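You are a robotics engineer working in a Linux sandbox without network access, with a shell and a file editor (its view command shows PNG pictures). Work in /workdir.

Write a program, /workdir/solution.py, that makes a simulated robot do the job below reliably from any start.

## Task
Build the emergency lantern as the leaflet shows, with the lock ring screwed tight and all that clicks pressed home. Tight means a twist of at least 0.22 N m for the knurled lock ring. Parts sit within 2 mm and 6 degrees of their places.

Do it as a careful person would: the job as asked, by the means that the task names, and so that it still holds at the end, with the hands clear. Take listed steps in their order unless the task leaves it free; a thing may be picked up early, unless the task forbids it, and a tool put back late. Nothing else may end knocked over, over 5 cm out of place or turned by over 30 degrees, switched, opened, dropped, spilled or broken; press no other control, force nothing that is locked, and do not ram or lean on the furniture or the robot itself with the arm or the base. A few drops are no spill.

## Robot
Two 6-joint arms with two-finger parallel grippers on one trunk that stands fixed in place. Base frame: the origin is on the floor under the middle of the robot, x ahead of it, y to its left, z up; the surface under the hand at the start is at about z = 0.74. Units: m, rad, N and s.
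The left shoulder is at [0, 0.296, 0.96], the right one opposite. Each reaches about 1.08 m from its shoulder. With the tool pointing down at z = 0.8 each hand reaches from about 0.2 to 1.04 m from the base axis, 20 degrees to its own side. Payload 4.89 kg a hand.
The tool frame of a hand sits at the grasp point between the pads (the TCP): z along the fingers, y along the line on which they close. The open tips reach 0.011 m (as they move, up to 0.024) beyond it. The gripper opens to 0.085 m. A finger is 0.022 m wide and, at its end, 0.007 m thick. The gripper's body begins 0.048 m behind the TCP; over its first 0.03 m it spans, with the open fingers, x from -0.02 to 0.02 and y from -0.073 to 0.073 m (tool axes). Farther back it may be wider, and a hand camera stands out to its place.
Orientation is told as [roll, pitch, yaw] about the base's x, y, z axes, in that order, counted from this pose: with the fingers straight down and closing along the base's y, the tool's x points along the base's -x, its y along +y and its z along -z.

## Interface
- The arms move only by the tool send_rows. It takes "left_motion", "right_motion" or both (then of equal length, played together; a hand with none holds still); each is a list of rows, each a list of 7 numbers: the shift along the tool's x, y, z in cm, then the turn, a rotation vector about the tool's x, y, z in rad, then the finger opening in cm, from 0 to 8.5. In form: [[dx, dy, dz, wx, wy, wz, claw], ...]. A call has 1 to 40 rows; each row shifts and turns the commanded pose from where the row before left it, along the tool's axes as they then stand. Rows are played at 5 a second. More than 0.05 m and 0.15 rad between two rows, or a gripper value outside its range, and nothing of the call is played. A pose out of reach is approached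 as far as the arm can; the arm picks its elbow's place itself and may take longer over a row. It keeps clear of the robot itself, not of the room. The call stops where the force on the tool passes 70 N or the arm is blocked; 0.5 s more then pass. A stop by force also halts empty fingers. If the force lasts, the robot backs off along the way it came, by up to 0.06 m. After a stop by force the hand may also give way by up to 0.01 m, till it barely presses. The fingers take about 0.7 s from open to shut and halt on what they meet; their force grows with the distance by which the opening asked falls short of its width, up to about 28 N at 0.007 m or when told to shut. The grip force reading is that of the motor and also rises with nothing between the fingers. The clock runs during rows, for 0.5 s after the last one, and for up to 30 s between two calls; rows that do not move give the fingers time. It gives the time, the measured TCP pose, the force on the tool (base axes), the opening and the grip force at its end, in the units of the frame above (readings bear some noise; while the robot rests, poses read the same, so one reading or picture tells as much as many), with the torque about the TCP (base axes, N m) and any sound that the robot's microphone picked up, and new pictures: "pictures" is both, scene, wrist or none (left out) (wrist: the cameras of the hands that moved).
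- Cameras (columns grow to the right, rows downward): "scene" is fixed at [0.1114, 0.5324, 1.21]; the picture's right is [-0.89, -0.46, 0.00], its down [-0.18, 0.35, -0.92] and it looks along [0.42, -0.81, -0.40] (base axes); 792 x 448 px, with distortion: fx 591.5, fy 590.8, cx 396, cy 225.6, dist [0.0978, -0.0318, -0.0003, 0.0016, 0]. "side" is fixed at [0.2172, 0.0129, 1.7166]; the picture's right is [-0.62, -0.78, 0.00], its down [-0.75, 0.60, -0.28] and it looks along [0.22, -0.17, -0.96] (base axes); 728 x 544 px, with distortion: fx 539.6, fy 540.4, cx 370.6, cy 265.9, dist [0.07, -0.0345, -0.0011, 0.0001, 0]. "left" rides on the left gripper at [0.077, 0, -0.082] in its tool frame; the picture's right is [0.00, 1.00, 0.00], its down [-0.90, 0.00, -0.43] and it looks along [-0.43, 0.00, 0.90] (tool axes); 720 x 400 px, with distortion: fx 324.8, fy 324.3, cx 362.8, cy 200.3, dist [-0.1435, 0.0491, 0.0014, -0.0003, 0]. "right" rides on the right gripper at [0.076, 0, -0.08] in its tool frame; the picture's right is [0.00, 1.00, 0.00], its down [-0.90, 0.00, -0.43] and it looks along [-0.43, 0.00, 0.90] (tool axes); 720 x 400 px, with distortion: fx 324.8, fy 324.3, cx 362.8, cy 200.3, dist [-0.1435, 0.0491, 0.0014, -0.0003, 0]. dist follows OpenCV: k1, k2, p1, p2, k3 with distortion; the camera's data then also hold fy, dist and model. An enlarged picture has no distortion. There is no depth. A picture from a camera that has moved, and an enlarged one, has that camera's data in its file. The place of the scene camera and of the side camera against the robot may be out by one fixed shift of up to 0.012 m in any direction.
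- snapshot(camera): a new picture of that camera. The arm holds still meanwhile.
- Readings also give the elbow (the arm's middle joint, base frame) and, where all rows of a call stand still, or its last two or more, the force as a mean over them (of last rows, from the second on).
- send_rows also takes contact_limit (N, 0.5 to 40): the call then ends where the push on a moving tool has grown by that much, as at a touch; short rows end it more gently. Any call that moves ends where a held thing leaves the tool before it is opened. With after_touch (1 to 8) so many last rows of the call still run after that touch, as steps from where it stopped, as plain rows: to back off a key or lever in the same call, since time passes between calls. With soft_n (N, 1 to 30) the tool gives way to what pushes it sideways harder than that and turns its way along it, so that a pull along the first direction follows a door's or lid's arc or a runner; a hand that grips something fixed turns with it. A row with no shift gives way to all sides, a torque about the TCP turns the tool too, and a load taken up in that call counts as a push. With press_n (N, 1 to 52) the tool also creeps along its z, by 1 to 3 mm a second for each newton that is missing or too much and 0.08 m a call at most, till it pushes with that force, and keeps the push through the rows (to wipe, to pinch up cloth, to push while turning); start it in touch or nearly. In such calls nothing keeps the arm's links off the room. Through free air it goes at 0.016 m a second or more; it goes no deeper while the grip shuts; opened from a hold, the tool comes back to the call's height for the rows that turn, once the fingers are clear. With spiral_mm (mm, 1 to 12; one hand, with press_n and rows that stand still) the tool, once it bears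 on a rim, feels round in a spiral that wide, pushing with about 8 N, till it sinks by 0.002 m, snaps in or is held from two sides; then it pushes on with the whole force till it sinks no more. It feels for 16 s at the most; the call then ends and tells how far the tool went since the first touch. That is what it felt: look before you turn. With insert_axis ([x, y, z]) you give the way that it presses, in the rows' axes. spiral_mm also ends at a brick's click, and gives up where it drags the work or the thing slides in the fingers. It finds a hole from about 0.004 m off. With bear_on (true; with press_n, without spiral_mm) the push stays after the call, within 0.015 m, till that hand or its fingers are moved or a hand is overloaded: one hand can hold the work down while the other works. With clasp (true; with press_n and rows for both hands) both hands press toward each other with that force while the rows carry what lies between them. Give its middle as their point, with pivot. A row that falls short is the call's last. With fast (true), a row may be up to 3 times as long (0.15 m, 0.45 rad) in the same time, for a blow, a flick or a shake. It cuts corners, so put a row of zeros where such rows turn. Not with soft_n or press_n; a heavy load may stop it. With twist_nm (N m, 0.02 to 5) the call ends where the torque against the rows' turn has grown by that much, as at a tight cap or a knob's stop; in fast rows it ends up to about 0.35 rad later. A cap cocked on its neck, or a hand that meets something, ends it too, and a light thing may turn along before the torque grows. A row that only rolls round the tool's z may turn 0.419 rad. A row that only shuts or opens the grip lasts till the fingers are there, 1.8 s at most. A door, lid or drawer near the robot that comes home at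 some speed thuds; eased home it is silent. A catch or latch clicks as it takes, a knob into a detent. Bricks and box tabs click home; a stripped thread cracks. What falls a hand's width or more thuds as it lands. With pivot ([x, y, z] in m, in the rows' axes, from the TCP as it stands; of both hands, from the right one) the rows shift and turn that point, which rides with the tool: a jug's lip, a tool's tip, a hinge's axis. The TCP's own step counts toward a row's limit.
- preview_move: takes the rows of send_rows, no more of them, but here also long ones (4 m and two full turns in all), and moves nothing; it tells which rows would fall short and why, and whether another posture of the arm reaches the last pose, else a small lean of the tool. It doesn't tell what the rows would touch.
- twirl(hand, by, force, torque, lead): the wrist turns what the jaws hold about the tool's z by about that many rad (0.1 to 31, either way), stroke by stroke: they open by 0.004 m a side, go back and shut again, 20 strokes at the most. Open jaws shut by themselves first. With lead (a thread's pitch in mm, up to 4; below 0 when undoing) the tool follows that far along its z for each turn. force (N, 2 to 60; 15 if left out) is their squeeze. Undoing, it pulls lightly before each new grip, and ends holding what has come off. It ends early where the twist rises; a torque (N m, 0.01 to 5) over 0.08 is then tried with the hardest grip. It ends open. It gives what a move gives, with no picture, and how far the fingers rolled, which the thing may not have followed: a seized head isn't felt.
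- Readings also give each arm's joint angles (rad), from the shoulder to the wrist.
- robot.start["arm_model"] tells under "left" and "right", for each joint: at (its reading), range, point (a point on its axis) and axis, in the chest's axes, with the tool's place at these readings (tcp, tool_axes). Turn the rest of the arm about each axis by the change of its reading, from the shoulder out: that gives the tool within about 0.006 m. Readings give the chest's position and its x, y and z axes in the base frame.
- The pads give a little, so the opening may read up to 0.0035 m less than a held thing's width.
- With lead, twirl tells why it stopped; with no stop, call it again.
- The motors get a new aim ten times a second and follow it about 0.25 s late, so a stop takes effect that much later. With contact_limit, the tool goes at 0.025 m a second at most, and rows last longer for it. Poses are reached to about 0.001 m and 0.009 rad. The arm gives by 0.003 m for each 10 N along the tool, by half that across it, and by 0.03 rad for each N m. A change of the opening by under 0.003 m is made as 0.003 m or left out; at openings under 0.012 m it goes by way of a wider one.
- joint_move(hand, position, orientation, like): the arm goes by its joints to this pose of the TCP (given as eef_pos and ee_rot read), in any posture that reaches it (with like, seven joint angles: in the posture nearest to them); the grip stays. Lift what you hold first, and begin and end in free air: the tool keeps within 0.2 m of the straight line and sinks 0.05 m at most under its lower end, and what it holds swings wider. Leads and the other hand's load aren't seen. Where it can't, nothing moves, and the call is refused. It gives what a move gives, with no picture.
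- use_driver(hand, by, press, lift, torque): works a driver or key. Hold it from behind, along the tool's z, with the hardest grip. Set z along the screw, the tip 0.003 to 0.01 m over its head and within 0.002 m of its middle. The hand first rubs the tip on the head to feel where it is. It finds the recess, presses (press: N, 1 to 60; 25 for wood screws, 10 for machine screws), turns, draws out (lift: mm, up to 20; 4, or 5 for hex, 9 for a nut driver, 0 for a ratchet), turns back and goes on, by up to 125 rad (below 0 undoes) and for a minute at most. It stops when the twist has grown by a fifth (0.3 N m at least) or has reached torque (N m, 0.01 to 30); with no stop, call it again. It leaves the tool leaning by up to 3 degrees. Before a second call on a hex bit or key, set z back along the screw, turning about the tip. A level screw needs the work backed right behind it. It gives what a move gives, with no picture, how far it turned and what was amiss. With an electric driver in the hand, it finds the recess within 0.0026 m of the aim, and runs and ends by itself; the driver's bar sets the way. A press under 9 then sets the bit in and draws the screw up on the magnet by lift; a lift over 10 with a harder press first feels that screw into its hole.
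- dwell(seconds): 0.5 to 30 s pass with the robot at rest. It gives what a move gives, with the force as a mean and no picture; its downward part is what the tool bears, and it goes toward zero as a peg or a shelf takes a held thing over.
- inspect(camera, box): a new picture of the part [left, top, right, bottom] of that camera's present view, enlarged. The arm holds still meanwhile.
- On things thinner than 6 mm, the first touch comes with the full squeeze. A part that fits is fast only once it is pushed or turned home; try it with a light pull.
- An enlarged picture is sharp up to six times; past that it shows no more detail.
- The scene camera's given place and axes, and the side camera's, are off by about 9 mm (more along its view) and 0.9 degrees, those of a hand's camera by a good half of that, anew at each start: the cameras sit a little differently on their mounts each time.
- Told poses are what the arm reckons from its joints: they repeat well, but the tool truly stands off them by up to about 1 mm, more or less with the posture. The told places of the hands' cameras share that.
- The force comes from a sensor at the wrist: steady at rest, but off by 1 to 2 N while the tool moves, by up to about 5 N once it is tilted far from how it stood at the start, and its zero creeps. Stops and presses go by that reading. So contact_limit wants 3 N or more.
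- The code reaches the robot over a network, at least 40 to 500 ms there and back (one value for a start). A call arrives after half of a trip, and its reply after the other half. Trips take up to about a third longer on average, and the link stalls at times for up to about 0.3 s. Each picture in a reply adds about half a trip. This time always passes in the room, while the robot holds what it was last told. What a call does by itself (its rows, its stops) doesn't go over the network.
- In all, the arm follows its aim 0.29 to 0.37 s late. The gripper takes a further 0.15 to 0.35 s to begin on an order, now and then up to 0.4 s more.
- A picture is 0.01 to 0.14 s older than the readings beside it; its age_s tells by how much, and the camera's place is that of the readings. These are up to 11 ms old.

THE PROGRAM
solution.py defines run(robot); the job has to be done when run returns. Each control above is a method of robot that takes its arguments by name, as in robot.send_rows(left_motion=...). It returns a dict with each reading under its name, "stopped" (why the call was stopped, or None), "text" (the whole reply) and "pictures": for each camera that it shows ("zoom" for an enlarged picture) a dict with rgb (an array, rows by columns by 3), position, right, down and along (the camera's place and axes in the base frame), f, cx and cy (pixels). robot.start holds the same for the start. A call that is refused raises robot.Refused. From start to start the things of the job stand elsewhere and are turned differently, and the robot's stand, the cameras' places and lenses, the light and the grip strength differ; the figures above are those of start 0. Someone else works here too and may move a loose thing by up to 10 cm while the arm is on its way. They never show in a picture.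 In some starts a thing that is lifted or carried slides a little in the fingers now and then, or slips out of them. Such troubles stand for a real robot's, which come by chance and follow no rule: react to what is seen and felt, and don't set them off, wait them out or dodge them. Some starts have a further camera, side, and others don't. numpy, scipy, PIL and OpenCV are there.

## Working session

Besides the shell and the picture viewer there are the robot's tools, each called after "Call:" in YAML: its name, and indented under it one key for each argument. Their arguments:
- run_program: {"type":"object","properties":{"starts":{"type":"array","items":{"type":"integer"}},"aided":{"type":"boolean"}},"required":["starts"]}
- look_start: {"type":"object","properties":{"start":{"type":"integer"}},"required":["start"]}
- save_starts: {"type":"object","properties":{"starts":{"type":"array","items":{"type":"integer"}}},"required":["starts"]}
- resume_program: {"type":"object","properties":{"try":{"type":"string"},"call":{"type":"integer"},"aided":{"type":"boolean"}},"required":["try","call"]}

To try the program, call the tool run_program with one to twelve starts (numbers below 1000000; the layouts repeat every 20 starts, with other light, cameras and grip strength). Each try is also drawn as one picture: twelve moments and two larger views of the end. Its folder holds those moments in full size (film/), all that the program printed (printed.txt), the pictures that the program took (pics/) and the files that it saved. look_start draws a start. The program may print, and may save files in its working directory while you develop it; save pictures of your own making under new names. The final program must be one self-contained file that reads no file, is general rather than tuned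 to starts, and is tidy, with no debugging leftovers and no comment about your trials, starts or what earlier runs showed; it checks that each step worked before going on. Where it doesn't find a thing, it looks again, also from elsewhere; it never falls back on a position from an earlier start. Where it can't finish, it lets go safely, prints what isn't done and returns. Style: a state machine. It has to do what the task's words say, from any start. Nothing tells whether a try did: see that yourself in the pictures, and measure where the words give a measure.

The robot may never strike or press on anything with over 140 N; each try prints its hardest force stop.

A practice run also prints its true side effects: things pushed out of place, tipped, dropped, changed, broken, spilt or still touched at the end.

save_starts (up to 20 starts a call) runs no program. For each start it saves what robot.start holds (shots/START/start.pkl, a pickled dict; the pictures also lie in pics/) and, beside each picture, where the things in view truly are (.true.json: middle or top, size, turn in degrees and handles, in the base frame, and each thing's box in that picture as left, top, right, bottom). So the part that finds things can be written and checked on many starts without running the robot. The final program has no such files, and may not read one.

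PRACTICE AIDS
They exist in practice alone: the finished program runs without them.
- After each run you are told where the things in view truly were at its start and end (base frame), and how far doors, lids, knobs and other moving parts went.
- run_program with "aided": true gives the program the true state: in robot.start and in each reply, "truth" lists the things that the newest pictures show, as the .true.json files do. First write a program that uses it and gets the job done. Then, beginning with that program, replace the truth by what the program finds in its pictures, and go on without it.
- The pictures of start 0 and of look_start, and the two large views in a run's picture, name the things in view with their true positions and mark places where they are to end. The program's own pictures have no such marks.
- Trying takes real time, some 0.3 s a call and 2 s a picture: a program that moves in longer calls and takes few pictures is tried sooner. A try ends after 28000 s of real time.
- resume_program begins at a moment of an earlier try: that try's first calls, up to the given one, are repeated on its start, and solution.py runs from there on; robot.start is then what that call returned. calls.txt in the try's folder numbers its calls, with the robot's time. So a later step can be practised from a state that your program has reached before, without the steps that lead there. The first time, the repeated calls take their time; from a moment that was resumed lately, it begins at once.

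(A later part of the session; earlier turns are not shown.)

```bash
cd /workdir; cat src/c_vision.py
```

```text
# ---------------------------------------------------------------- pictures

JOLTS = np.random.default_rng(0).normal(size=(12, 6))


def lookup(image, uv):
    """The image's values at pixel positions (..., 2)."""
    flat = np.asarray(uv, np.float32).reshape(-1, 2)
    padded = np.vstack([flat, np.zeros((256 - len(flat) % 256, 2), np.float32)]).reshape(-1, 256, 2)
    values = cv2.remap(image, padded, None, cv2.INTER_LINEAR, borderMode=cv2.BORDER_REPLICATE)
    return values.reshape(-1, *image.shape[2:])[:len(flat)].reshape(uv.shape[:-1] + image.shape[2:])


def ramp(x, start, end):
    return np.clip((x - start) / (end - start), 0, 1)


def tone_share(tone, colours):
    """How well colours (logarithmic, with the table's grey as zero) agree with a tone."""
    red, green, blue = np.moveaxis(colours, -1, 0)
    light, warm, yellowish = colours.max(-1), red - green, green - blue
    plain = ramp(abs(warm), 0.3, 0.18) * ramp(abs(yellowish), 0.5, 0.3)
    return {
        'green': lambda: ramp(warm, -0.08, -0.25) * ramp(yellowish, 0.05, 0.2),
        'blue': lambda: ramp(yellowish, -0.1, -0.22),
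        'red': lambda: ramp(warm, 0.16, 0.28) * ramp(warm - yellowish, -0.12, 0.02),
        'orange': lambda: ramp(warm, 0.2, 0.33) * ramp(yellowish - warm, -0.15, 0.02),
        'yellow': lambda: ramp(yellowish, 0.5, 0.8) * ramp(warm, 0.4, 0.28) * ramp(warm, -0.2, -0.08),
        'wood': lambda: ramp(yellowish, 0.08, 0.16) * ramp(warm, 0.03, 0.07) * ramp(warm, 0.3, 0.22) * ramp(light, -0.9, -0.6),
        'dark': lambda: ramp(light, -0.3, -0.65) * np.maximum(plain, ramp(light, -1.1, -1.4)),
        'metal': lambda: ramp(light, -0.85, -0.5) * ramp(warm, 0.3, 0.2),
        'label': lambda: ramp(light, -0.9, -0.6) * ramp(yellowish, -0.2, -0.08),
        'grey': lambda: ramp(light, -1.1, -0.7) * ramp(abs(yellowish), 0.3, 0.15) * plain,
        'white': lambda: ramp(light, -0.6, -0.3) * ramp(abs(yellowish), 0.26, 0.14) * plain,
        None: lambda: ramp(light, -1.1, -0.7) * ramp(abs(warm), 0.35, 0.25),
    }[tone]()


class View:
    """A picture of a hand camera, with the hand's pose at the time and what it held."""

    def __init__(self, rgb, f, centre, tool, width, camera, held=()):
        self.rgb, self.f, self.centre, self.tool, self.camera = rgb, f, np.array(centre), tool, camera
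        self.pose = tool @ camera.mount
        self.from_room = inverse(self.pose)
        self.hand = [(gripper_mesh(round(width / MM)), tool), *held]
        self.size = np.array(rgb.shape[1::-1])
        self.maps = {}

    @property
    def range(self):
        """How far off the table is in the middle of the picture."""
        ray = self.pose[:3, :3] @ np.r_[(self.size / 2 - self.centre) / self.f, 1]
        return (self.pose[2, 3] - TABLE) / max(-ray[2], 0.3)

    def pixels(self, points):
        return points[..., :2] / np.maximum(points[..., 2:], 1e-3) * self.f + self.centre

    def project(self, points):
        return self.pixels(apply(self.from_room, points))

    def scale(self, point):
        """Pixels a metre at that point."""
        return self.f / max(self.from_room[2, :3] @ point + self.from_room[2, 3], 0.02)

    def inside(self, uv, margin=0):
        return ((uv > margin) & (uv < self.size - 1 - margin)).all(-1)

    def shows(self, point, radius):
        return self.inside(self.project(point), -radius * self.scale(point))

    def colours(self, blur):
        if blur not in self.maps:
            smooth = cv2.GaussianBlur(self.rgb.astype(np.float32), (0, 0), blur)
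            self.maps[blur] = np.log((smooth + 12) / np.float32(self.camera.grey + 12))
        return self.maps[blur]

    def clear_of(self, things):
        """A map that is 1 where none of the things shows."""
        mask = np.ones(self.rgb.shape[:2], np.uint8)
        for corners in np.clip(self.pixels(self.faces(things)), -1e4, 1e4).round().astype(np.int32):
            cv2.fillConvexPoly(mask, corners, 0)
        mask[[0, -1]] = mask[:, [0, -1]] = 0
        return cv2.erode(mask, np.ones((7, 7), np.uint8)).astype(np.float32)

    def faces(self, things):
        """The triangles of the things that face the camera, in its frame."""
        found = [np.zeros((0, 3, 3))]
        for mesh, T in things:
            relative = self.from_room @ T
            corners = apply(relative, mesh.points)[mesh.triangles[mesh.fronts(inverse(relative)[:3, 3])[mesh.triangle_face]]]
            found.append(corners[corners[..., 2].min(1) > 0.01])
        return np.concatenate(found)

    def depths(self, uv, faces):
        """How far ahead the nearest of the faces is at each pixel position."""
        result = np.full(len(uv), np.inf)
        if not len(uv):
            return result
        uv, corners = np.float32(uv), np.float32(self.pixels(faces))
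        low, high = corners.min(1), corners.max(1)
        near = np.flatnonzero(((high > uv.min(0)) & (low < uv.max(0))).all(1))
        (u, v), (left, top), (right, bottom) = uv.T[..., None], low[near].T.copy(), high[near].T.copy()
        i, j = np.nonzero((u > left) & (u < right) & (v > top) & (v < bottom))
        spokes = corners[near[j]] - uv[i, None]
        a, b = spokes[:, [1, 2, 0]], spokes[:, [2, 0, 1]]
        shares = a[..., 0] * b[..., 1] - a[..., 1] * b[..., 0]
        area = shares.sum(1)
        within = (shares * area[:, None] >= 0).all(1) & (abs(area) > 1e-3)
        np.minimum.at(result, i[within], area[within] / (shares[within] / faces[near[j[within]], :, 2]).sum(1))
        return result

    def hidden(self, points, faces, margin=0.4 * MM):
        """Which of the points, in the camera's frame, lie behind one of the faces."""
        return self.depths(self.pixels(points), faces) < points[:, 2] - margin

    def creases(self):
        """A map of the edges in the picture: vectors at twice the edge's angle, of length up to 1 on its crest."""
        smooth = cv2.GaussianBlur(np.float32(self.rgb), (0, 0), 1.5)
        du, dv = (cv2.Sobel(smooth, -1, *order, scale=1 / 8) for order in ((1, 0), (0, 1)))
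        uu, vv, uv = ((a * b).mean(2) for a, b in ((du, du), (dv, dv), (du, dv)))
        return np.dstack([uu - vv, 2 * uv]) / (cv2.dilate(uu + vv, np.ones((5, 5), np.uint8)) + 1.5 ** 2)[..., None]


class Edges:
    """Points along those edges of a shape that a view shows."""

    def __init__(self, view, mesh, T, blockers=(), most=400):
        self.view = view
        relative = view.from_room @ T
        corners = apply(relative, mesh.points)
        fronts = mesh.fronts(inverse(relative)[:3, 3])[mesh.sides]
        drawn = (fronts[:, 0] != fronts[:, 1]) | (mesh.sharp & fronts[:, 0])
        ends = corners[mesh.edges[drawn]]
        spans = view.pixels(ends[:, 1]) - view.pixels(ends[:, 0])
        total = np.cumsum(norm(spans))
        self.spacing = max(4, total[-1] / most)
        at = np.arange(min(self.spacing, total[-1]) / 2, total[-1], self.spacing)
        k = np.searchsorted(total, at)
        points = ends[k, 1] + (ends[k, 0] - ends[k, 1]) * ((total[k] - at) / norm(spans[k]))[:, None]
        normals = unit(spans[k]) @ [[0, -1], [1, 0]]
        aside = np.column_stack([normals, 0 * at]) * points[:, 2:] / view.f
        own, others = view.faces([(mesh, T)]), view.faces(blockers)
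        seen = view.inside(view.pixels(points), 4)
        for offset, faces in ((4, others), (-4, others), (0, own)):
            seen[seen] = ~view.hidden((points + offset * aside)[seen], faces)
        ahead, behind = (view.hidden(9 * (points + offset * aside)[seen], own) for offset in (1.5, -1.5))
        self.points = apply(inverse(relative), points[seen])
        self.normals = np.where((ahead & ~behind)[:, None], -normals[seen], normals[seen])
        self.outline = ahead != behind
        self.tone = mesh.tones[0]
        self.toned = self.outline & np.array([tone == self.tone for tone in mesh.tones])[mesh.owner[mesh.sides[drawn, 0][k][seen]]]

    def spill(self, T, pixels):
        """For each point of the outline, how much the shape's tone still shows just outside it."""
        outside = self.view.project(apply(T, self.points)) + pixels * self.normals
        return self.outline * tone_share(self.tone, lookup(self.view.colours(0.7), outside))

    def match(self, T, reach):
        """For each point, how many pixels off the likeliest step in colour lies, and how clear it is."""
        step = max(1., reach / 10)
        image = self.view.colours(round(max(0.7, 0.6 * step) * 2 + 0.6) / 2 - 0.3)
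        offsets = np.arange(-np.ceil(reach / step) - 2, np.ceil(reach / step) + 2.5) * step
        lines = self.view.project(apply(T, self.points))[:, None] + self.normals[:, None] * offsets[:, None]
        along = 1.5 * step * self.normals[:, None, ::-1] * [-1, 1]
        colours = lookup(image, np.stack([lines - along, lines, lines + along])).mean(0)
        change = norm(colours[:, 2:] - colours[:, :-2])
        before, here, after = change[:, :-2], change[:, 1:-1], change[:, 2:]
        peak = (here >= before) & (here > after)
        offsets = offsets[2:-2] + step / 2 * (before - after) / np.where(peak, before - 2 * here + after - 1e-9, -np.inf)
        clarity = peak * here ** 2 / (here ** 2 + 0.12 ** 2)
        tones = tone_share(self.tone, colours)
        tones = np.where(self.toned[:, None], 0.5 + 0.5 * tones[:, :-4] - 0.3 * tones[:, 4:], 1)
        best = np.argmax(tones * clarity * np.sqrt(np.minimum(here, 1)) * np.exp(-0.5 * (offsets / (0.6 * reach)) ** 2), 1)
        return offsets[np.arange(len(best)), best], clarity[np.arange(len(best)), best]


def fit(mesh, T, views, frame, slack, reaches, blockers=lambda view: (), expected=None):
    """Moves a shape until its edges lie on those in the pictures.

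    slack says how far it may be off the expected pose, along and about the axes of frame;
    reaches say how far off an edge is looked for, round by round.
    """
    expected = T if expected is None else expected
    change, stiffness = twist(inverse(frame) @ T @ inverse(expected) @ frame), 1 / np.square(slack)
    for reach in reaches:
        sets = [edges for edges in (Edges(view, mesh, T, blockers(view)) for view in views) if len(edges.points) > 8]
        for _ in range(3):
            matrix, pull = np.diag(stiffness), -stiffness * change
            for edges in sets:
                view, points = edges.view, apply(T, edges.points)
                scale, seen = view.scale(points.mean(0)), apply(view.from_room, points)
                pixels = max(reach * scale, 2.)
                offsets, clarity = edges.match(T, pixels)
                weights = clarity * np.maximum(0, 1 - (offsets / pixels) ** 2) ** 2 * np.where(edges.outline, 1, 0.6)
                weights *= min(1, 150 / len(points)) / (0.5 * pixels) ** 2
                slope = np.column_stack([edges.normals, -(edges.normals * seen[:, :2]).sum(1) / seen[:, 2]])
                slope = (slope * view.f / seen[:, 2:]) @ view.pose[:3, :3].T @ frame[:3, :3]
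                rows = np.column_stack([slope, np.cross(apply(inverse(frame), points) - change[:3], slope)])
                # Blur makes an outline look wider or narrower; that swell is left free.
                swell = (weights * edges.outline) @ np.column_stack([rows, offsets, edges.outline])
                share = swell[:6] / (swell[7] + 1 / (0.5 + 0.05 * MM * scale) ** 2)
                matrix += rows.T @ (rows * weights[:, None]) - np.outer(share, swell[:6])
                pull += rows.T @ (weights * offsets) - share * swell[6]
            change = change + np.linalg.solve(matrix, pull)
            T = frame @ pose(change[:3], turn(change[3:])) @ inverse(frame) @ expected
    return T


def edge_support(mesh, T, views, blockers=lambda view: (), tolerance=0.6 * MM, telling=0):
    """The share of a shape's outline, and of its inner edges, that the pictures bear out, and the outline's length."""
    sums = np.zeros((2, 2))
    for view in views:
        edges = Edges(view, mesh, T, blockers(view))
        if len(edges.points):
            scale = view.scale(apply(T, mesh.middle))
            pixels = max(tolerance * scale, 1.3)
            offsets, clarity = edges.match(T, 1.5 * pixels)
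            found = clarity * np.exp(-0.5 * (offsets / pixels) ** 2) - telling * edges.spill(T, 3 * pixels)
            sums += np.array([[found[chosen].sum(), chosen.sum()] for chosen in (edges.outline, ~edges.outline)]) * edges.spacing / scale
    return *(sums[:, 0] / np.maximum(sums[:, 1], 1e-6)), sums[0, 1]


def tone_support(mesh, T, views, blockers):
    """How well the pictures show the tones that the shape should show; each tone counts."""
    points, faces = mesh.spots
    sums = {}
    for view in views:
        relative = view.from_room @ T
        seen = apply(relative, points)
        slant = (unit(inverse(relative)[:3, 3] - points) * mesh.normals[faces]).sum(1)
        shown = (slant > 0.15) & view.inside(view.pixels(seen), 2)
        shown[shown] = ~view.hidden(seen[shown], view.faces([(mesh, T), *blockers(view)]), 0.03 * MM)
        for tone in set(mesh.tones) - {None}:
            chosen = shown & np.array([tone == other for other in mesh.tones])[mesh.owner[faces]]
            shares = tone_share(tone, lookup(view.colours(0.7), view.pixels(seen[chosen])))
            sums[tone] = sums.get(tone, 0) + np.array([shares @ slant[chosen], slant[chosen].sum()])
    if not sums:
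        return 0.9
    good, total = np.array(list(sums.values())).T
    return np.sqrt(total) @ (good / (total + 1e-9)) / (np.sqrt(total).sum() + 1e-9)


class Imprint:
    """The edges that a part shows to the camera of the hand that holds it, to tell later whether it has slid."""

    def __init__(self, view, thing, blockers):
        creases = view.creases()
        strength = norm(creases)
        crest = (strength > 0.55) & (strength > 0.97 * cv2.dilate(strength, np.ones((3, 3), np.uint8)))
        uv = np.argwhere(crest & (view.clear_of([thing]) == 0))[:, ::-1]
        uv = uv[::len(uv) // 600 + 1]
        around = np.array([[0, 0], [1, 0], [-1, 0], [0, 1], [0, -1]])
        own, others = (np.min([view.depths(uv + reach * step, faces) for step in around], 0)
                       for faces, reach in ((view.faces([thing]), 2.5), (view.faces(blockers), 7)))
        kept = np.flatnonzero(own < others)
        # A slide shows at the edges that run across the picture, so those come first.
        across = unit(lookup(creases, uv[kept]))[:, 0] < 0.4
        kept = np.r_[kept[across][::across.sum() // 150 + 1], kept[~across][::(~across).sum() // (10 + min(across.sum(), 150) // 3) + 1]]
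        rays = np.column_stack([(uv[kept] - view.centre) / view.f, np.ones(len(kept))])
        self.points, self.creases = apply(view.camera.mount, rays * own[kept, None]), unit(lookup(creases, uv[kept]))
        self.down = -view.tool[2, :3]

    def follow(self, view, others):
        """How the part has slid along the pads and turned between them since the last look, or None if it has not."""
        eye = inverse(view.camera.mount)
        shown = ~view.hidden(apply(eye, self.points), view.faces(others))
        down, self.down = unit((self.down - view.tool[2, :3]) * [1, 0, 1]), -view.tool[2, :3]
        if shown.sum() < max(12, 0.6 * len(shown)):
            return None
        creases, points, middle = view.creases(), self.points[shown], self.points.mean(0)

        def best_of(shifts, angles):
            """One picture tells little along the line of sight, so a short slide under the part's own weight is preferred."""
            found, along = [], shifts @ down
            doubt = (0.008 * np.maximum(along, -3 * along) + 0.025 * norm(shifts - along[:, None] * down)) / MM
            for angle in angles:
                turned = pose(middle, turn([0, angle, 0])) @ pose(-middle)
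                uv = view.pixels(np.float32(apply(eye @ turned, points)) + np.float32(shifts @ eye[:3, :3].T)[:, None])
                scores = (lookup(creases, uv) * self.creases[shown]).sum(2).mean(1)
                k = np.argmax(scores - doubt)
                found.append((scores[k] - doubt[k] - 0.7 * abs(angle), scores[k], shifts[k], angle, shifted(turned, shifts[k])))
            return max(found, key=first)[1:]

        grid, steps = np.mgrid[-30:31, :1, -30:31].reshape(3, -1).T, np.arange(-10, 11)
        unmoved = best_of(grid[abs(grid).max(1) < 3] * 0.06 * MM, [0])[0]
        _, shift, angle, _ = best_of(grid * 0.3 * MM, steps * 0.025)
        score, _, _, move = best_of(shift + grid[abs(grid).max(1) < 12] * 0.1 * MM, angle + steps * 0.004)
        pixels = norm(view.pixels(apply(eye @ move, points)) - view.pixels(apply(eye, points))).mean()
        note('imprint', f'{unmoved:.2f} {score:.2f} {pixels:.1f}px {((apply(move, middle) - middle) / MM).round(1)} {np.degrees(twist(move)[4]):.1f}')
        if score < max(0.25, unmoved + 0.12) or pixels < 2.5:
            return None
        self.points = apply(move, self.points)
        return move


class Camera:
    """Where a hand camera truly sits, and what the table's grey looks like to it."""

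    def __init__(self):
        self.mount = pose([0.0768, 0, -0.081], turn([0, -0.4467, 0]) @ turn([0, 0, np.pi / 2]))
        self.grey = np.full(3, 160.)

    def balance(self, rgb):
        """Takes the grey from the bright, least warm part of a picture of the table."""
        colours = np.log(cv2.resize(rgb, None, fx=0.2, fy=0.2, interpolation=cv2.INTER_AREA).reshape(-1, 3) + 12.)
        colours = colours[colours.min(1) > np.percentile(colours.min(1), 45)]
        cool = colours[:, 2] - colours[:, 0]
        low, high = np.percentile(cool, [60, 95])
        self.grey = 0.9 * np.exp(np.median(colours[(cool >= low) & (cool <= high)], 0)) - 12

    def calibrate(self, views):
        """Corrects the mount with pictures of the wide open finger pads; returns how well they fit."""
        pads, tool, frame = Mesh(pads_shape()), views[0].tool, views[0].pose
        shifts = np.mgrid[-16:17, -16:17, -26:27:2].reshape(3, -1).T * MM
        scores = np.zeros((len(shifts), 4))
        for view in views:
            edges = Edges(view, pads, tool, most=300)
            tip = edges.points[:, 2] > tip_of(WIDE_OPEN) - 3 * MM
            free = edges.outline & (tip | (abs(edges.points[:, 1]) < 44 * MM) & (edges.points[:, 2] > -20 * MM))
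            points, groups = edges.points[free], np.eye(4)[(2 * tip + (edges.points[:, 1] > 0))[free]]
            uv, out = view.pixels(apply(inverse(frame) @ tool, points) + shifts[:, None]), 7 * edges.normals[free]
            light = view.colours(4).max(2)
            scores += np.clip(lookup(light, uv + out) - lookup(light, uv - out), -0.5, 0.7) @ (groups / (groups.sum(0) + 1))
        scores = scores.min(1) + scores.mean(1)
        support, found = 0, tool
        slack, reaches = np.repeat([0.01, 0.012], 3), np.array([1.6, 0.9, 0.5, 0.3]) * MM
        for depth in np.arange(-24, 25, 4) * MM:
            shift = shifts[np.argmax(np.where(abs(shifts[:, 2] - depth) < 2.1 * MM, scores, -np.inf))]
            trial = fit(pads, pose(frame[:3, :3] @ shift) @ tool, views, frame, slack, reaches, expected=tool)
            support, found = max((support, found), (edge_support(pads, trial, views, tolerance=0.25 * MM)[0], trial), key=first)
        for jolt in JOLTS:
            trial = fit(pads, found @ pose(0.5 * MM * jolt[:3], turn(0.012 * jolt[3:])), views, frame, slack, reaches[1:], expected=tool)
            support, found = max((support, found), (edge_support(pads, trial, views, tolerance=0.25 * MM)[0], trial), key=first)
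        self.mount = inverse(found) @ frame
        return support


# ---------------------------------------------------------------- finding parts

class Search:
    """Looks for one part in a set of views, among things whose places are known."""

    def __init__(self, part, views, others):
        self.part, self.views, self.others = part, views, others
        self.grid = np.clip(0.06 * part.mesh.radius, 2.4 * MM, 8 * MM)

    def blockers(self, view):
        return [thing for thing in view.hand + self.others if thing[0] is not self.part.mesh]

    @cached_property
    def layers(self):
        """For each view: its colours with the part's tone as a fourth channel, and where nothing known is in the way."""
        found = []
        for view in self.views:
            blur = float(np.clip(round(view.f / view.range * self.grid * 0.7) / 2, 1, 5))
            colours = view.colours(blur)
            found.append((view, np.dstack([colours, tone_share(self.part.tone, colours)]), view.clear_of(self.blockers(view))))
        return found

    def outline_scores(self, R, centres, layers):
        """How well the part's outline shows with its middle at each of the centres, which lie close together."""
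        good, total = np.zeros(len(centres)), np.full(len(centres), 12.)
        middle = centres.mean(0)
        for view, layer, clear in layers:
            hull = cv2.convexHull(view.project(self.part.hull @ R.T + middle).astype(np.float32))[:, 0]
            spans = np.vstack([hull[1:], hull[:1]]) - hull
            ends = np.cumsum(norm(spans))
            at = np.arange(0.5, 30, dtype=np.float32) / 30 * ends[-1]
            k = np.searchsorted(ends, at)
            along = unit(spans[k])
            shifts = np.float32(view.project(centres) - view.project(middle))
            points = (hull[k] + spans[k] - along * (ends[k] - at)[:, None]).ravel() + np.tile(shifts, 30)
            out = np.float32(along[:, ::-1] * [1, -1] * 0.7 * self.grid * view.scale(middle)).ravel()
            inner, outer, seen = (cv2.remap(image, uv.reshape(-1, 30, 2), None, cv2.INTER_NEAREST)
                                  for image, uv in ((layer, points - out), (layer, points + out), (clear, points)))
            change = cv2.transform(np.square(inner - outer), np.array([[1., 1, 1, 0]]))
            good += (seen * change / (change + 0.04) * (0.15 + 0.85 * inner[..., 3]) * (1 - self.part.telling * outer[..., 3])).sum(1)
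            total += seen.sum(1)
        return good / total

    def layers_at(self, point):
        return [entry for entry in self.layers if entry[0].shows(point, 0.5 * self.part.mesh.radius)]

    def likely_cells(self, cells):
        """Those of a grid of places where the part's tone shows in most views."""
        present = np.zeros(cells.shape[:2], np.float32)
        for height in self.part.size[2] * np.array([0.15, 0.5, 0.95]):
            sums = np.zeros((2, *present.shape))
            for view, layer, clear in self.layers:
                uv = view.project(cells + height * UP)
                sums += lookup(clear, uv) * np.array([lookup(layer, uv)[..., 3], np.ones(present.shape)])
            present = np.maximum(present, sums[0] / (sums[1] + 0.3))
        gap = int(norm(self.part.mesh.cloud()[:, :2]).min() / self.grid) + 2
        return cv2.dilate(np.uint8(present > 0.55), np.ones((2 * gap + 1, 2 * gap + 1), np.uint8)) > 0

    def guesses(self, low, high, ground, rests, count):
        """The best (score, rotation, middle) of the part lying level anywhere in an area."""
        x, y = np.meshgrid(np.arange(low[0], high[0], self.grid), np.arange(low[1], high[1], self.grid))
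        cells = np.dstack([x, y, np.full(x.shape, ground)])
        cells = cells[self.likely_cells(cells)]
        tiles = (cells[:, :2] - low[:2]) // (25 * self.grid) @ [1, 100]
        found = []
        for tile in np.unique(tiles):
            layers = self.layers_at(cells[tiles == tile].mean(0) + self.part.middle)
            for R in self.part.level_turns(rests):
                centres = cells[tiles == tile] + self.part.height_lying(R) * UP
                scores = self.outline_scores(R, centres, layers)
                found.append((scores.max(), R, centres[np.argmax(scores)]))
        kept = []
        for guess in sorted(found, key=first, reverse=True):
            near = [other for other in kept if norm(other[2] - guess[2]) < 0.6 * self.part.mesh.radius]
            if len(kept) < count and len(near) < 3 and all(np.trace(other[1].T @ guess[1]) < 2.8 for other in near):
                kept.append(guess)
        return kept

    def nudged(self, guess):
        """Improves a guess by leaning, turning and shifting it in small steps."""
        shifts = np.mgrid[-2:3, -2:3, -1:2].reshape(3, -1).T * 1.5 * MM
        step = min(0.12, 4 * MM / self.part.mesh.radius)
        layers = self.layers_at(guess[2])
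        for _ in range(4):
            _, R, middle = before = guess
            for change in np.vstack([np.zeros(3), np.eye(3), -np.eye(3)]) * step:
                scores = self.outline_scores(turn(change) @ R, middle + shifts, layers)
                guess = max(guess, (scores.max() - 0.002, turn(change) @ R, middle + shifts[np.argmax(scores)]), key=first)
            if guess is before:
                break
        return guess

    def judged(self, T):
        """(score, T): how well the pictures bear out the part at T."""
        mesh, views = self.part.mesh, self.showing(T)
        outline, inner, length = edge_support(mesh, T, views, self.blockers, telling=self.part.telling)
        lowest = apply(T, mesh.points)[:, 2].min()
        likely = ramp(length, 0, 5 * mesh.radius) * ramp(lowest, TABLE - 15 * MM, TABLE - 3 * MM)
        likely *= 1 if self.part.rest_of(T) in self.part.rests else 0.92
        return likely * (0.6 * outline + 0.4 * inner) * (0.1 + 0.9 * tone_support(mesh, T, views, self.blockers)), T

    def outline(self, T):
        return edge_support(self.part.mesh, T, self.views, self.blockers)[0]

    def showing(self, T):
        return [view for view in self.views if view.shows(apply(T, self.part.middle), 0.6 * self.part.mesh.radius)]

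    def fitted(self, T, reaches=(2.5, 1.3, 0.7), slack=np.repeat([4 * MM, 0.1], 3)):
        frame = pose(apply(T, self.part.middle))
        return self.judged(fit(self.part.mesh, T, self.showing(T), frame, slack, np.array(reaches) * MM, self.blockers))

    def turned_right(self, T, rests):
        """Tries the ways round that look alike from afar; the best comes first."""
        trials = [T @ alike for alike in self.part.lookalikes]
        return sorted((self.fitted(T) for T in trials if self.part.rest_of(T) in rests), key=first, reverse=True)

    def levelled(self, T):
        """The part lying level on the table or on a board, about where T has it."""
        middle = apply(T, self.part.middle)
        return [self.part.placed(np.r_[middle[:2], height], self.part.level(T)) for height in (TABLE, BOARD_TOP)]

    def polished(self, best, rests):
        """Fits again from poses close by, as a fit can catch on the wrong one of two parallel edges."""
        part, angle = self.part, min(0.12, 2.5 * MM / self.part.mesh.radius)
        for jolt in JOLTS[:8]:
            T = best[1] @ pose(part.middle + MM * jolt[:3], turn(angle * jolt[3:])) @ pose(-part.middle)
            best = max(best, self.fitted(T, (1.8, 1, 0.6)), key=first)
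        level = [self.fitted(T, (2, 1, 0.6), [4 * MM, 4 * MM, 2 * MM, 0.003, 0.003, 0.08]) for T in self.levelled(best[1])]
        best = max([best] + [(score + 0.025, T) for score, T in level], key=first)
        return max([best] + self.turned_right(best[1], rests), key=first)

    def within(self, low, high, rests, ground=TABLE + 4 * MM):
        """The best (score, T) in an area."""
        part = self.part
        guesses = sorted(((*self.nudged(guess), guess) for guess in self.guesses(low, high, ground, rests, 10)), key=first, reverse=True)
        best, tried = (0, None), []
        for score, R, middle, (_, level, lying) in guesses:
            leaning, flat = (pose(at, turned) @ pose(-part.middle) for at, turned in ((middle, R), (lying, level)))
            if len(tried) > 4 or score < 0.7 * best[0] or part.overlaps(flat, self.others) or any(part.alike(leaning, T) for T in tried):
                continue
            tried.append(leaning)
            score, T = max((self.fitted(T, (3, 1.5)) for T in (leaning, flat)), key=first)
            if score > 0.45 * best[0] and not part.overlaps(T, self.others):
                best = max([best] + self.turned_right(T, rests), key=first)
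        return best


def boards_in(views):
    """The poses of the two wooden parts boards, the right one first, or None."""
    step = 5 * MM
    x, y = np.mgrid[0.2:1.2:step, -0.8:0.6:step]
    cells = np.dstack([x, y, np.full(x.shape, BOARD_TOP)])
    wood = np.max([lookup(tone_share('wood', view.colours(1.5)), view.project(cells)) * view.inside(view.project(cells))
                   for view in views], 0).astype(np.float32)
    yaws, scores = np.arange(-0.5, 0.51, 0.025), []
    for yaw in yaws:
        beyond = (abs(np.moveaxis(np.mgrid[-42:43, -42:43], 0, -1) * step @ turn(yaw * UP)[:2, :2]) - BOARD.size[:2] / 2).max(-1)
        kernel = np.select([beyond < 0, beyond < 0.025], [1, -1]) / (beyond < 0).sum()
        scores.append(cv2.filter2D(wood, -1, kernel, borderType=cv2.BORDER_CONSTANT))
    scores, boards = np.array(scores), []
    while len(boards) < 2 and scores.max() > 0.4:
        k, i, j = np.unravel_index(np.argmax(scores), scores.shape)
        boards.append(pose([x[i, j], y[i, j], TABLE], turn(yaws[k] * UP)))
        scores[:, norm(cells - cells[i, j]) < 0.25] = 0
    return sorted(boards, key=lambda T: T[1, 3]) if len(boards) == 2 else None
```

```bash
cd /workdir; cat src/d_arm.py src/e_bench.py
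```

```text
# ---------------------------------------------------------------- arms

class Link:
    """The connection to the robot; it keeps the newest reply."""

    def __init__(self, robot):
        self.robot, self.reply = robot, robot.start
        self.latched = False  # whether a catch has been heard to take, and none to let go since

    def call(self, control, **arguments):
        try:
            self.reply = {**self.reply, **getattr(self.robot, control)(**arguments)}
        except self.robot.Refused as refusal:
            raise Trouble(f'{control} was refused: {refusal}') from refusal
        for sound in re.findall('snap|click|pop', ' '.join(re.findall('^heard.*', self.reply['text'], re.M))):
            self.latched = sound != 'pop'
        return self.reply


class Arm:
    UPPER, FORE, OFFSET, WRIST, HAND = 0.425, 0.392, 0.134, 0.1, 0.242

    def __init__(self, link, name):
        start = link.robot.start
        model = start['arm_model'][name]
        self.link, self.name, self.side = link, name, 1 if name == 'left' else -1
        self.base = np.add(start['chest position'], model['point'][0])
        self.rest = hand_down(self.base + [0.25, 0, 0.17])  # where the hand waits while the other one works
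        self.limits = np.delete(np.array(model['range']), 2, 0)
        self.limits[2, 0], self.limits[4] = 0.15, (0.3, np.pi - 0.3)  # not with the elbow or the wrist stretched out
        self.lens = start['pictures'][name]
        self.camera = Camera()
        self.opening, self.aimed = WIDE_OPEN, self.tool
        self.part, self.grip = None, None  # what the hand holds, and the tool's pose in its frame
        self.span, self.imprint = 0, None  # the opening, and how the part looked, when it was taken

    def reading(self, key):
        return np.array(self.link.reply[f'{self.name}_{key}'])

    @property
    def tool(self):
        return pose(self.reading('eef_pos'), Rotation.from_euler('xyz', self.reading('ee_rot')).as_matrix() @ TOOL_DOWN)

    @property
    def width(self):
        return float(self.reading('width'))

    @property
    def carried(self):
        return self.tool @ inverse(self.grip)

    @property
    def slipped(self):
        """Whether the fingers have shut further than what they held would let them."""
        return self.part is not None and self.width < min(0.5 * self.span, self.span - 0.6 * MM)

    @property
    def load(self):
        """Points on what the hand holds, in the tool's frame."""
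        return apply(inverse(self.grip), self.part.mesh.cloud(8 * MM)) if self.part else np.zeros((0, 3))

    def posture(self, tools):
        """For tool poses (..., 4, 4): the joint angles, how far they are from their limits, and points along the links."""
        x, z = tools[..., :3, 0], tools[..., :3, 2]
        centre = tools[..., :3, 3] - self.HAND * z
        out = centre - self.base
        radius = np.maximum(norm(out[..., :2]), 1.01 * self.OFFSET)
        heading = np.arctan2(out[..., 1], out[..., 0]) + self.side * np.arcsin(self.OFFSET / radius)
        ahead = np.stack([np.cos(heading), np.sin(heading), 0 * heading], -1)
        left = np.cross(UP, ahead)
        wrist_axis = unit(np.cross(z, left))
        wrist = centre - self.WRIST * wrist_axis
        reach, height = ((wrist - self.base) * ahead).sum(-1), wrist[..., 2] - self.base[2]
        elbow = np.arccos(np.clip((reach ** 2 + height ** 2 - self.UPPER ** 2 - self.FORE ** 2)
                                  / (2 * self.UPPER * self.FORE), -1, 1))
        shoulder = np.arctan2(reach, height) - np.arctan2(self.FORE * np.sin(elbow), self.UPPER + self.FORE * np.cos(elbow))
        pitch = shoulder + elbow + np.arctan2(wrist_axis[..., 2], (wrist_axis * ahead).sum(-1))
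        bend = np.arccos(np.clip(-self.side * (z * left).sum(-1), -1, 1))
        roll = self.side * np.arctan2((np.cross(wrist_axis, x) * z).sum(-1), -(wrist_axis * x).sum(-1))
        angles = np.stack([-self.side * heading, shoulder, elbow, pitch, bend, roll], -1)
        spare = np.minimum(angles - self.limits[:, 0], self.limits[:, 1] - angles).min(-1)
        outward = self.side * left
        joint = self.base + self.UPPER * (np.sin(shoulder)[..., None] * ahead + np.cos(shoulder)[..., None] * UP)
        housing = wrist + self.OFFSET * outward
        links = [joint + 0.015 * outward, (joint + housing) / 2, housing + 0.015 * outward, (housing + wrist) / 2,
                 wrist - 0.012 * wrist_axis, (wrist + centre) / 2, centre - 0.012 * z, centre + 0.06 * z]
        return angles, spare, np.stack(links, -2)

    def line(self, start, goal, step=0.045, angle=0.14):
        """Poses from start (left out) to goal, turning the way round that the last joint allows."""
        (lean_a, yaw_a), (lean_b, yaw_b) = (lean_and_yaw(T[:3, :3] @ TOOL_DOWN) for T in (start, goal))
        change = np.diff(self.posture(np.array([start, goal]))[0], axis=0)[0]
        by_joints = self.side * (change[5] - change[0])
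        yaw = by_joints + wrapped(yaw_b - yaw_a - by_joints)
        shift = goal[:3, 3] - start[:3, 3]
        count = int(np.ceil(max(norm(shift) / step, (norm(lean_b - lean_a) + abs(yaw)) / angle, 1e-6)))
        shares = (np.r_[0.5:count, count] if count > 2 else np.arange(1, count + 1)) / count
        return [pose(start[:3, 3] + s * shift, turn(lean_a + s * (lean_b - lean_a)) @ turn([0, 0, yaw_a + s * yaw]) @ TOOL_DOWN)
                for s in shares]

    def send(self, rows, **options):
        """Plays rows of (shift, turn) with the present opening; returns why they were stopped, if they were."""
        for row in rows:
            self.aimed = self.aimed @ pose(row[:3], turn(row[3:]))
        rows = [[*(100 * float(v) for v in row[:3]), *map(float, row[3:]), 100 * self.opening] for row in rows]
        for k in range(0, len(rows), 40):
            if self.link.call('send_rows', **{f'{self.name}_motion': rows[k:k + 40]}, **options)['stopped']:
                break
        # The arm lands within a step of its resolution from the aim; only a larger miss is taken in full.
        miss = twist(inverse(self.aimed) @ self.tool)
        miss *= np.repeat([1 if norm(part) > step else 0.25 for part, step in ((miss[:3], MM), (miss[3:], 0.009))], 3)
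        self.aimed = self.aimed @ pose(miss[:3], turn(miss[3:]))
        if self.slipped:
            raise Missing(self.part)
        return self.link.reply['stopped']

    def follow(self, poses, **options):
        steps = [twist(inverse(a) @ b) for a, b in zip([self.aimed] + poses, poses)]
        return self.send(steps + [np.zeros(6)] * 2, **options)

    def glide(self, *goals, step=0.045):
        """Moves through free air along straight lines."""
        poses = []
        for goal in goals:
            poses += self.line(poses[-1] if poses else self.aimed, goal, step)
        stopped = self.follow(poses)
        if stopped:
            raise Trouble(stopped)

    def aim(self, goal):
        """Goes slowly to a pose close by, and makes up for a miss."""
        for _ in range(3):
            self.glide(goal, step=0.015)
            distance, angle = apart(self.tool, goal)
            if distance < 0.75 * MM and angle < 0.008:
                break

    def feel(self, goal, limit, step=2 * MM):
        """Moves straight toward a pose until the push has grown by limit; returns whether it did."""
        return bool(self.follow(self.line(self.aimed, goal, step), contact_limit=limit))

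    def set_opening(self, opening):
        self.opening = float(np.clip(opening, 0, WIDE_OPEN))
        return self.send([np.zeros(6)] * 2)

    def preview(self, tool):
        """The camera's whole view as it would be with the hand at that pose, for its geometry only."""
        lens, held = self.lens, [(self.part.mesh, tool @ inverse(self.grip))]
        return View(lens['rgb'], lens['f'], (lens['cx'], lens['cy']), tool, self.width, self.camera, held)

    def picture(self, centre=None, size=None, box=None):
        """An enlarged picture about `size` high round a point, or of a box of the plain picture."""
        lens = self.lens
        if box is None:
            point = apply(inverse(self.tool @ self.camera.mount), centre)
            depth = max(point[2], 0.05)
            middle = cv2.projectPoints(np.array([[*point[:2], depth]]), np.zeros(3), np.zeros(3),
                                       np.array([[lens['f'], 0, lens['cx']], [0, lens['f'], lens['cy']], [0, 0, 1]]),
                                       np.array(lens['dist']))[0].ravel()
            whole = np.array(lens['rgb'].shape[1::-1])
            half = whole / 2 * np.clip(size * lens['f'] / depth / whole[1], 1 / 6, 1)
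            middle = np.clip(middle, half, whole - half)
            box = [*(middle - half), *(middle + half)]
        for _ in range(3):
            before = self.tool
            shot = self.link.call('inspect', camera=self.name, box=[int(round(v)) for v in box])['pictures']['zoom']
            distance, angle = apart(before, self.tool)
            if distance < 0.25 * MM and angle < 0.0021:
                break
        held = [(self.part.mesh, self.carried)] if self.part else []
        return View(shot['rgb'], shot['f'], (shot['cx'], shot['cy']), self.tool, self.width, self.camera, held)


# ---------------------------------------------------------------- the bench

class Bench:
    """What is known to stand where."""

    def __init__(self):
        self.boards, self.poses, self.built = [], {}, []

    @property
    def gap(self):
        """The middle of the strip of table between the boards."""
        return (self.boards[0][:3, 3] + self.boards[1][:3, 3]) / 2

    def things(self, *without):
        return [(PARTS[name].mesh, T) for name, T in self.poses.items() if name not in without] + list(zip(STANDS, self.boards))

    def group(self, name):
        """The parts that move together with this one."""
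        return self.built if name in self.built else [name]

    def put(self, name, T):
        change = T @ inverse(self.poses.setdefault(name, T))
        for member in self.group(name):
            self.poses[member] = change @ self.poses[member]

    def seat(self, part):
        return self.poses[part.host] @ part.seat if part.host else self.work_spot(part)

    def seated(self, part, T):
        seat = self.seat(part)
        return norm(apply(T, part.middle) - apply(seat, part.middle)) < 2.5 * MM and part.same_way(T, seat, 0.1)

    def work_spot(self, part):
        """Where the lantern is built: on the table between the boards, clear of loose parts."""
        terrain, points = Terrain(self, part.name), part.mesh.cloud(8 * MM)
        spots = [self.gap + [x, y, 0] for x in (-0.07, -0.05, -0.09, -0.02, 0.02) for y in (0.01, -0.015, 0.035)]
        return pose(max(spots, key=lambda spot: sum(terrain.room(points + spot, margin).min() > -MM for margin in (4, 12, 22))))


@lru_cache(None)
def hand_points(narrow_mm, wide_mm):
    """Points on the finger ends, close together, and on the rest of the hand, as it goes from one opening to another."""
    fine = np.vstack([gripper_mesh(opening).cloud(3 * MM) for opening in {narrow_mm, wide_mm}])
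    coarse, limit = gripper_mesh(wide_mm).cloud(8 * MM), tip_of(wide_mm * MM) - 30 * MM
    return np.float32(fine[fine[:, 2] > limit]), np.float32(coarse[coarse[:, 2] <= limit])


class Terrain:
    """How high everything stands, as a map, with the leaflet, the cloth and the wall as places to keep out of."""

    def __init__(self, bench, *without):
        right = bench.boards[0][:3, 3]
        self.corner = right[:2] + [-0.45, -0.3]
        x, y = np.ogrid[-0.45:0.45:MM, -0.3:0.9:MM]
        leaflet = np.minimum((x - 0.195) * 2.1, 0.27) * ((y > -0.03) & (y < 0.48))
        cloth = np.minimum(2 * np.minimum(y - 0.62, x + 0.06), 0.14)
        self.heights = np.float32(TABLE + np.maximum(np.maximum(leaflet, cloth), y < -0.243))
        self.wall = right[1] - 0.243
        drawn = np.zeros_like(self.heights)
        faces = np.concatenate([apply(T, mesh.points)[mesh.quads[mesh.normals @ T[2, :3] > 0.05]]
                                for mesh, T in bench.things(*without) + [(BOARD.mesh, T) for T in bench.boards]])
        for face in faces[np.argsort(faces[..., 2].max(1))]:
            cv2.fillConvexPoly(drawn, np.int32((face[:, 1::-1] - self.corner[::-1]) / MM * 16), float(face[:, 2].max()), shift=4)
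        self.heights = np.maximum(self.heights, drawn)
        self.widened = {0: self.heights}

    def room(self, points, margin_mm):
        """How far points are above whatever stands within a margin of them."""
        if margin_mm not in self.widened:
            form = cv2.MORPH_ELLIPSE if margin_mm < 8 else cv2.MORPH_RECT
            self.widened[margin_mm] = cv2.dilate(self.heights, cv2.getStructuringElement(form, (2 * margin_mm + 1,) * 2))
        i, j = (np.clip(((points[..., k] - float(self.corner[k])) / MM + 0.5).astype(np.int32), 0, self.heights.shape[k] - 1) for k in (0, 1))
        return points[..., 2] - self.widened[margin_mm][i, j]

    def clears(self, tools, points, margin_mm, over):
        """For each tool pose, whether the points of the hand keep clear."""
        tools = np.float32(tools)
        return self.room(points @ tools[:, :3, :3].transpose(0, 2, 1) + tools[:, None, :3, 3], margin_mm).min(1) > over

    def reachable(self, arm, tools, reserve=1):
        """For each tool pose, whether the arm gets there with its links clear; a goal wants more reserve than a path."""
        _, spare, links = arm.posture(tools)
        from_other_hand = norm(np.minimum(links - arm.rest[:3, 3] * [1, -1, 1], [np.inf, np.inf, 0])).min(-1)
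        return (spare > 0.04 + 0.11 * reserve) & (self.room(links, 40).min(-1) > 0.04 + 0.01 * reserve) \
            & (links[..., 1].min(-1) > self.wall + 0.062 + 0.003 * reserve) & (from_other_hand > 0.14 + 0.03 * reserve)

    def passable(self, arm, tools, margin_mm, reserve=1):
        """For each tool pose, whether the arm and the hand, with what it holds, have room there."""
        points = np.vstack([gripper_mesh(round(opening / MM)).cloud(8 * MM) for opening in {arm.width, arm.opening}] + [arm.load])
        return self.reachable(arm, tools, reserve) & self.clears(tools, points, margin_mm, margin_mm * MM)

    def route(self, arm, goal):
        """Way points to a goal: straight if that is free, else up, over and down."""
        start = arm.tool

        def free(a, b, margin_mm, floor=0.):
            tools = np.array([a] + arm.line(a, b, 0.015, 0.1))
            lowest = (tools[:, 2, :3] @ np.vstack([arm.load, [0, 0, 0.025]]).T).min(1) + tools[:, 2, 3]
            return lowest.min() > floor and self.passable(arm, tools, margin_mm, 0).all()

        def drawn_in(T, height, pull):
            toward = unit((arm.base - T[:3, 3]) * [1, 1, 0]) + [0, 0.5 * (T[1, 3] < self.wall + 0.2), 0]
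            return pose([*(T[:3, 3] + pull * toward)[:2], max(height, T[2, 3])], T[:3, :3])

        # Long moves stay higher than any loose part, which may have been put somewhere else meanwhile.
        floor = TABLE + 0.07 if apart(start, goal)[0] > 0.1 else 0
        if free(start, goal, 10, floor):
            return [goal]
        for pull in (0, 0.04, 0.08, 0.14, 0.2):
            for height in np.arange(min(start[2, 3], goal[2, 3]), 1.16, 0.025):
                ups = [[raised(T, 0.5 * max(height - T[2, 3], 0)), drawn_in(T, height, pull)] for T in (start, goal)]
                if free(ups[0][1], ups[1][1], 15, floor) and (pull == 0 or all(free(*pair, 4) for pair in ups)):
                    return (ups[0] + ups[1][::-1] if pull else [ups[0][1], ups[1][1]]) + [goal]
        raise Trouble('there is no free way for the arm')


def way_out(tool):
    """Upward, as nearly as the hand can go without brushing what lies between its fingers."""
    return unit(UP - tool[..., :3, 1] * tool[..., 2:3, 1])


@dataclass
class Plan:
    arm: Arm
    grip: np.ndarray  # the tool's pose in the part's frame
    width: float
    gap: float  # between each pad and the part as the hand comes down
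    origin: np.ndarray  # the part's pose where the hand takes it
    place: np.ndarray  # and where it lets go
    room: float  # how far each pad may back off there
    purpose: str  # 'fit' it in its seat, lay it down to 'regrip' it, or just 'shift' it out of a corner
    cost: float


class Holds:
    """All grips on a part at one pose, and what each would cost each arm; a cost is a lower bound until it is checked."""
    CLEARANCES = (2.5, 1, 0.7, 1), (4, 2, 1.2, 0.3), (7, 4, 2, 0)  # gap, margin beside, margin below, cost

    def __init__(self, terrain, arms, grips, widths, ways, rise):
        self.terrain, self.tools, self.widths = terrain, ways[:, None] @ grips, widths
        tilt = np.arccos(np.clip(-self.tools[..., 2, 2], -1, 1))
        left = (tilt < np.radians(62)) & (abs(self.tools[..., 2, 1]) < 0.45)
        for width in np.unique(self.widths):
            chosen = left & (self.widths == width)
            corners = np.unique(gripper_mesh(round(width / MM)).points, axis=0)
            left[chosen] = terrain.clears(self.tools[chosen], np.float32(corners), 1, 0.7 * MM)
        self.costs, self.gaps = np.full((len(arms), *left.shape), np.inf), np.zeros(left.shape)
        tools = self.tools[left]
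        for costs, arm in zip(self.costs, arms):
            angles = arm.posture(tools)[0]
            strain = 1.5 * tilt[left] ** 2 + 0.8 * ramp(angles[:, 2], 0.8, 0.3) + 0.01 * angles[:, 5] ** 2
            costs[left] = np.where(terrain.reachable(arm, tools) & terrain.reachable(arm, raised(tools, rise)), strain, np.inf)

    @property
    def bounds(self):
        """For each arm and grip, the cost with the part the best way round."""
        return self.costs.min(1)

    def check(self, arms, grips):
        """Works out the room for the best way round of these grips; returns whether that was known of all."""
        ways = self.costs[arms, :, grips].argmin(1)
        ways, grips = np.unique([ways, grips], axis=1)
        ways, grips = (index[self.gaps[ways, grips] == 0] for index in (ways, grips))
        for width in np.unique(self.widths[grips]):
            chosen = self.widths[grips] == width
            tools, extra, gaps = self.tools[ways[chosen], grips[chosen]], np.full(chosen.sum(), np.inf), np.full(chosen.sum(), -1.)
            left = np.arange(len(tools))
            for gap, beside, below, cost in self.CLEARANCES:
                fingers, body = hand_points(round(width / MM), round(width / MM + 2 * gap))
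                for back in (0, 0.02):
                    left = left[self.terrain.clears(shifted(tools[left], back * way_out(tools[left])), fingers, beside, below * MM)]
                left = left[self.terrain.clears(tools[left], body, beside + 3, below * MM + MM)]
                extra[left], gaps[left] = cost, gap * MM
            self.costs[:, ways[chosen], grips[chosen]] += extra
            self.gaps[ways[chosen], grips[chosen]] = gaps
        return not len(grips)

    def chosen(self, arm, grip):
        way = self.costs[arm, :, grip].argmin()
        return self.tools[way, grip], self.gaps[way, grip]


class Planner:
    """Chooses an arm and a grip that suit both where a part lies and where it is to go."""
    DETOUR = 3  # the cost of setting the part down on the way

    def __init__(self, bench, arms, part):
        self.bench, self.arms, self.part = bench, arms, part
        self.terrain = Terrain(bench, part.name)
        (self.grips, self.widths, self.flaws), self.ways = part.grips, part.symmetries

    def holds(self, T, rise=0.07):
        return Holds(self.terrain, self.arms, self.grips, self.widths, T @ self.ways, rise)

    def free_spots(self, count):
        """Level places to set the part down, with room all round, between the boards if possible."""
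        x, y = np.mgrid[-0.15:0.12:0.01, -0.33:0.33:0.01]
        spots = self.bench.gap + np.column_stack([x.ravel(), y.ravel(), 0 * x.ravel()])
        spots[:, 2] -= self.terrain.room(spots, 0)
        rim = np.vstack([circle(share * (self.part.mesh.radius + 5 * MM), n=24) for share in (0.35, 0.7, 1)]) @ np.eye(2, 3)
        spots = spots[(abs(self.terrain.room(spots[:, None] + rim, 2)).max(1) < MM) & (spots[:, 2] < BOARD_TOP + MM)]
        room = sum(self.terrain.room(spots, margin) > -8 * MM for margin in (25, 35, 45, 60, 75)) - 6 * norm(spots - self.bench.gap)
        chosen = []
        for spot in spots[np.argsort(-room)]:
            if len(chosen) < count and all(norm(spot - other) > 0.1 for other in chosen):
                chosen.append(spot)
        return chosen

    def bounds(self, here, there):
        return here.bounds + there.bounds + self.flaws

    def between(self, here, there, purpose):
        """The cheapest plan with a grip that has room at both ends, or None."""
        while True:
            total = self.bounds(here, there)
            best = np.argsort(total, axis=None)[:min(40, np.isfinite(total).sum())]
            if not len(best):
                return None
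            arms, grips = np.unravel_index(best, total.shape)
            if all([end.check(arms[:1], grips[:1]) for end in (here, there)]):
                (tool, gap), (goal, room) = (end.chosen(arms[0], grips[0]) for end in (here, there))
                origin = self.bench.poses[self.part.name]
                grip = inverse(origin) @ tool
                return Plan(self.arms[arms[0]], grip, self.widths[grips[0]], gap, origin, goal @ inverse(grip), room, purpose, total.min())
            here.check(arms, grips)
            there.check(arms, grips)

    def cost(self, here, there):
        plan = self.between(here, there, 'regrip')
        return plan.cost if plan else np.inf

    def plan(self, shifted_before=False):
        """The first move of the cheapest way to the seat, by way of up to two other places, or None."""
        part, here = self.part, self.holds(self.bench.poses[self.part.name])
        end = self.holds(self.bench.seat(part), part.entry + 0.04)
        plans = [plan for plan in [self.between(here, end, 'fit')] if plan]
        if all(plan.cost > 6.5 for plan in plans):
            turns = [lying(side, k * np.pi / 4) for side in part.stands for k in range(1 if (part.ways, side) == (ROUND, 'bottom') else 8)]
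            stops = [self.holds(part.placed(spot, R)) for spot in self.free_spots(3) for R in turns]
            onward = [self.DETOUR + self.cost(stop, end) for stop in stops]
            for stop, rest in zip(stops, onward):
                plan = self.between(here, stop, 'regrip')
                if plan:
                    further = [self.DETOUR + self.bounds(stop, other).min() + last
                               for other, last in zip(stops, onward) if last < rest - self.DETOUR]
                    plan.cost += min([rest] + further)
                    plans.append(plan)
        plans = [plan for plan in plans if plan.cost < np.inf] or self.shifts(shifted_before)
        return min(plans, key=lambda plan: plan.cost, default=None)

    def shifts(self, tipping):
        """Plans that take the part to a free spot, and leave it on the same side or tip it as far toward upright as can be."""
        part, T = self.part, self.bench.poses[self.part.name]
        (self.grips, self.widths, self.flaws), self.ways = part.pinches(T) or part.grips, np.eye(4)[None]
        here, spots, plans = self.holds(T), self.free_spots(2), []
        turns = [part.level(T), T[:3, :3]]
        if tipping:
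            axis = unit(T[:3, np.argmin(abs(T[2, :3]))] * [1, 1, 0])
            tipped = [turn(angle * turn(k * np.pi / 4 * UP) @ axis) @ T[:3, :3] for k in range(8) for angle in (0.8, 1.4, 1.75, 2.05)]
            turns = sorted(tipped, key=lambda R: -R[2, 2])[:12] + turns
        for R, spot, yaw in product(turns, spots, (0, 2, 4)):
            plans.append(self.between(here, self.holds(part.placed(spot, turn(yaw * UP) @ R)), 'shift'))
            if plans[-1] and tipping:
                plans[-1].cost -= 10 * R[2, 2]
        return [plan for plan in plans if plan]
```

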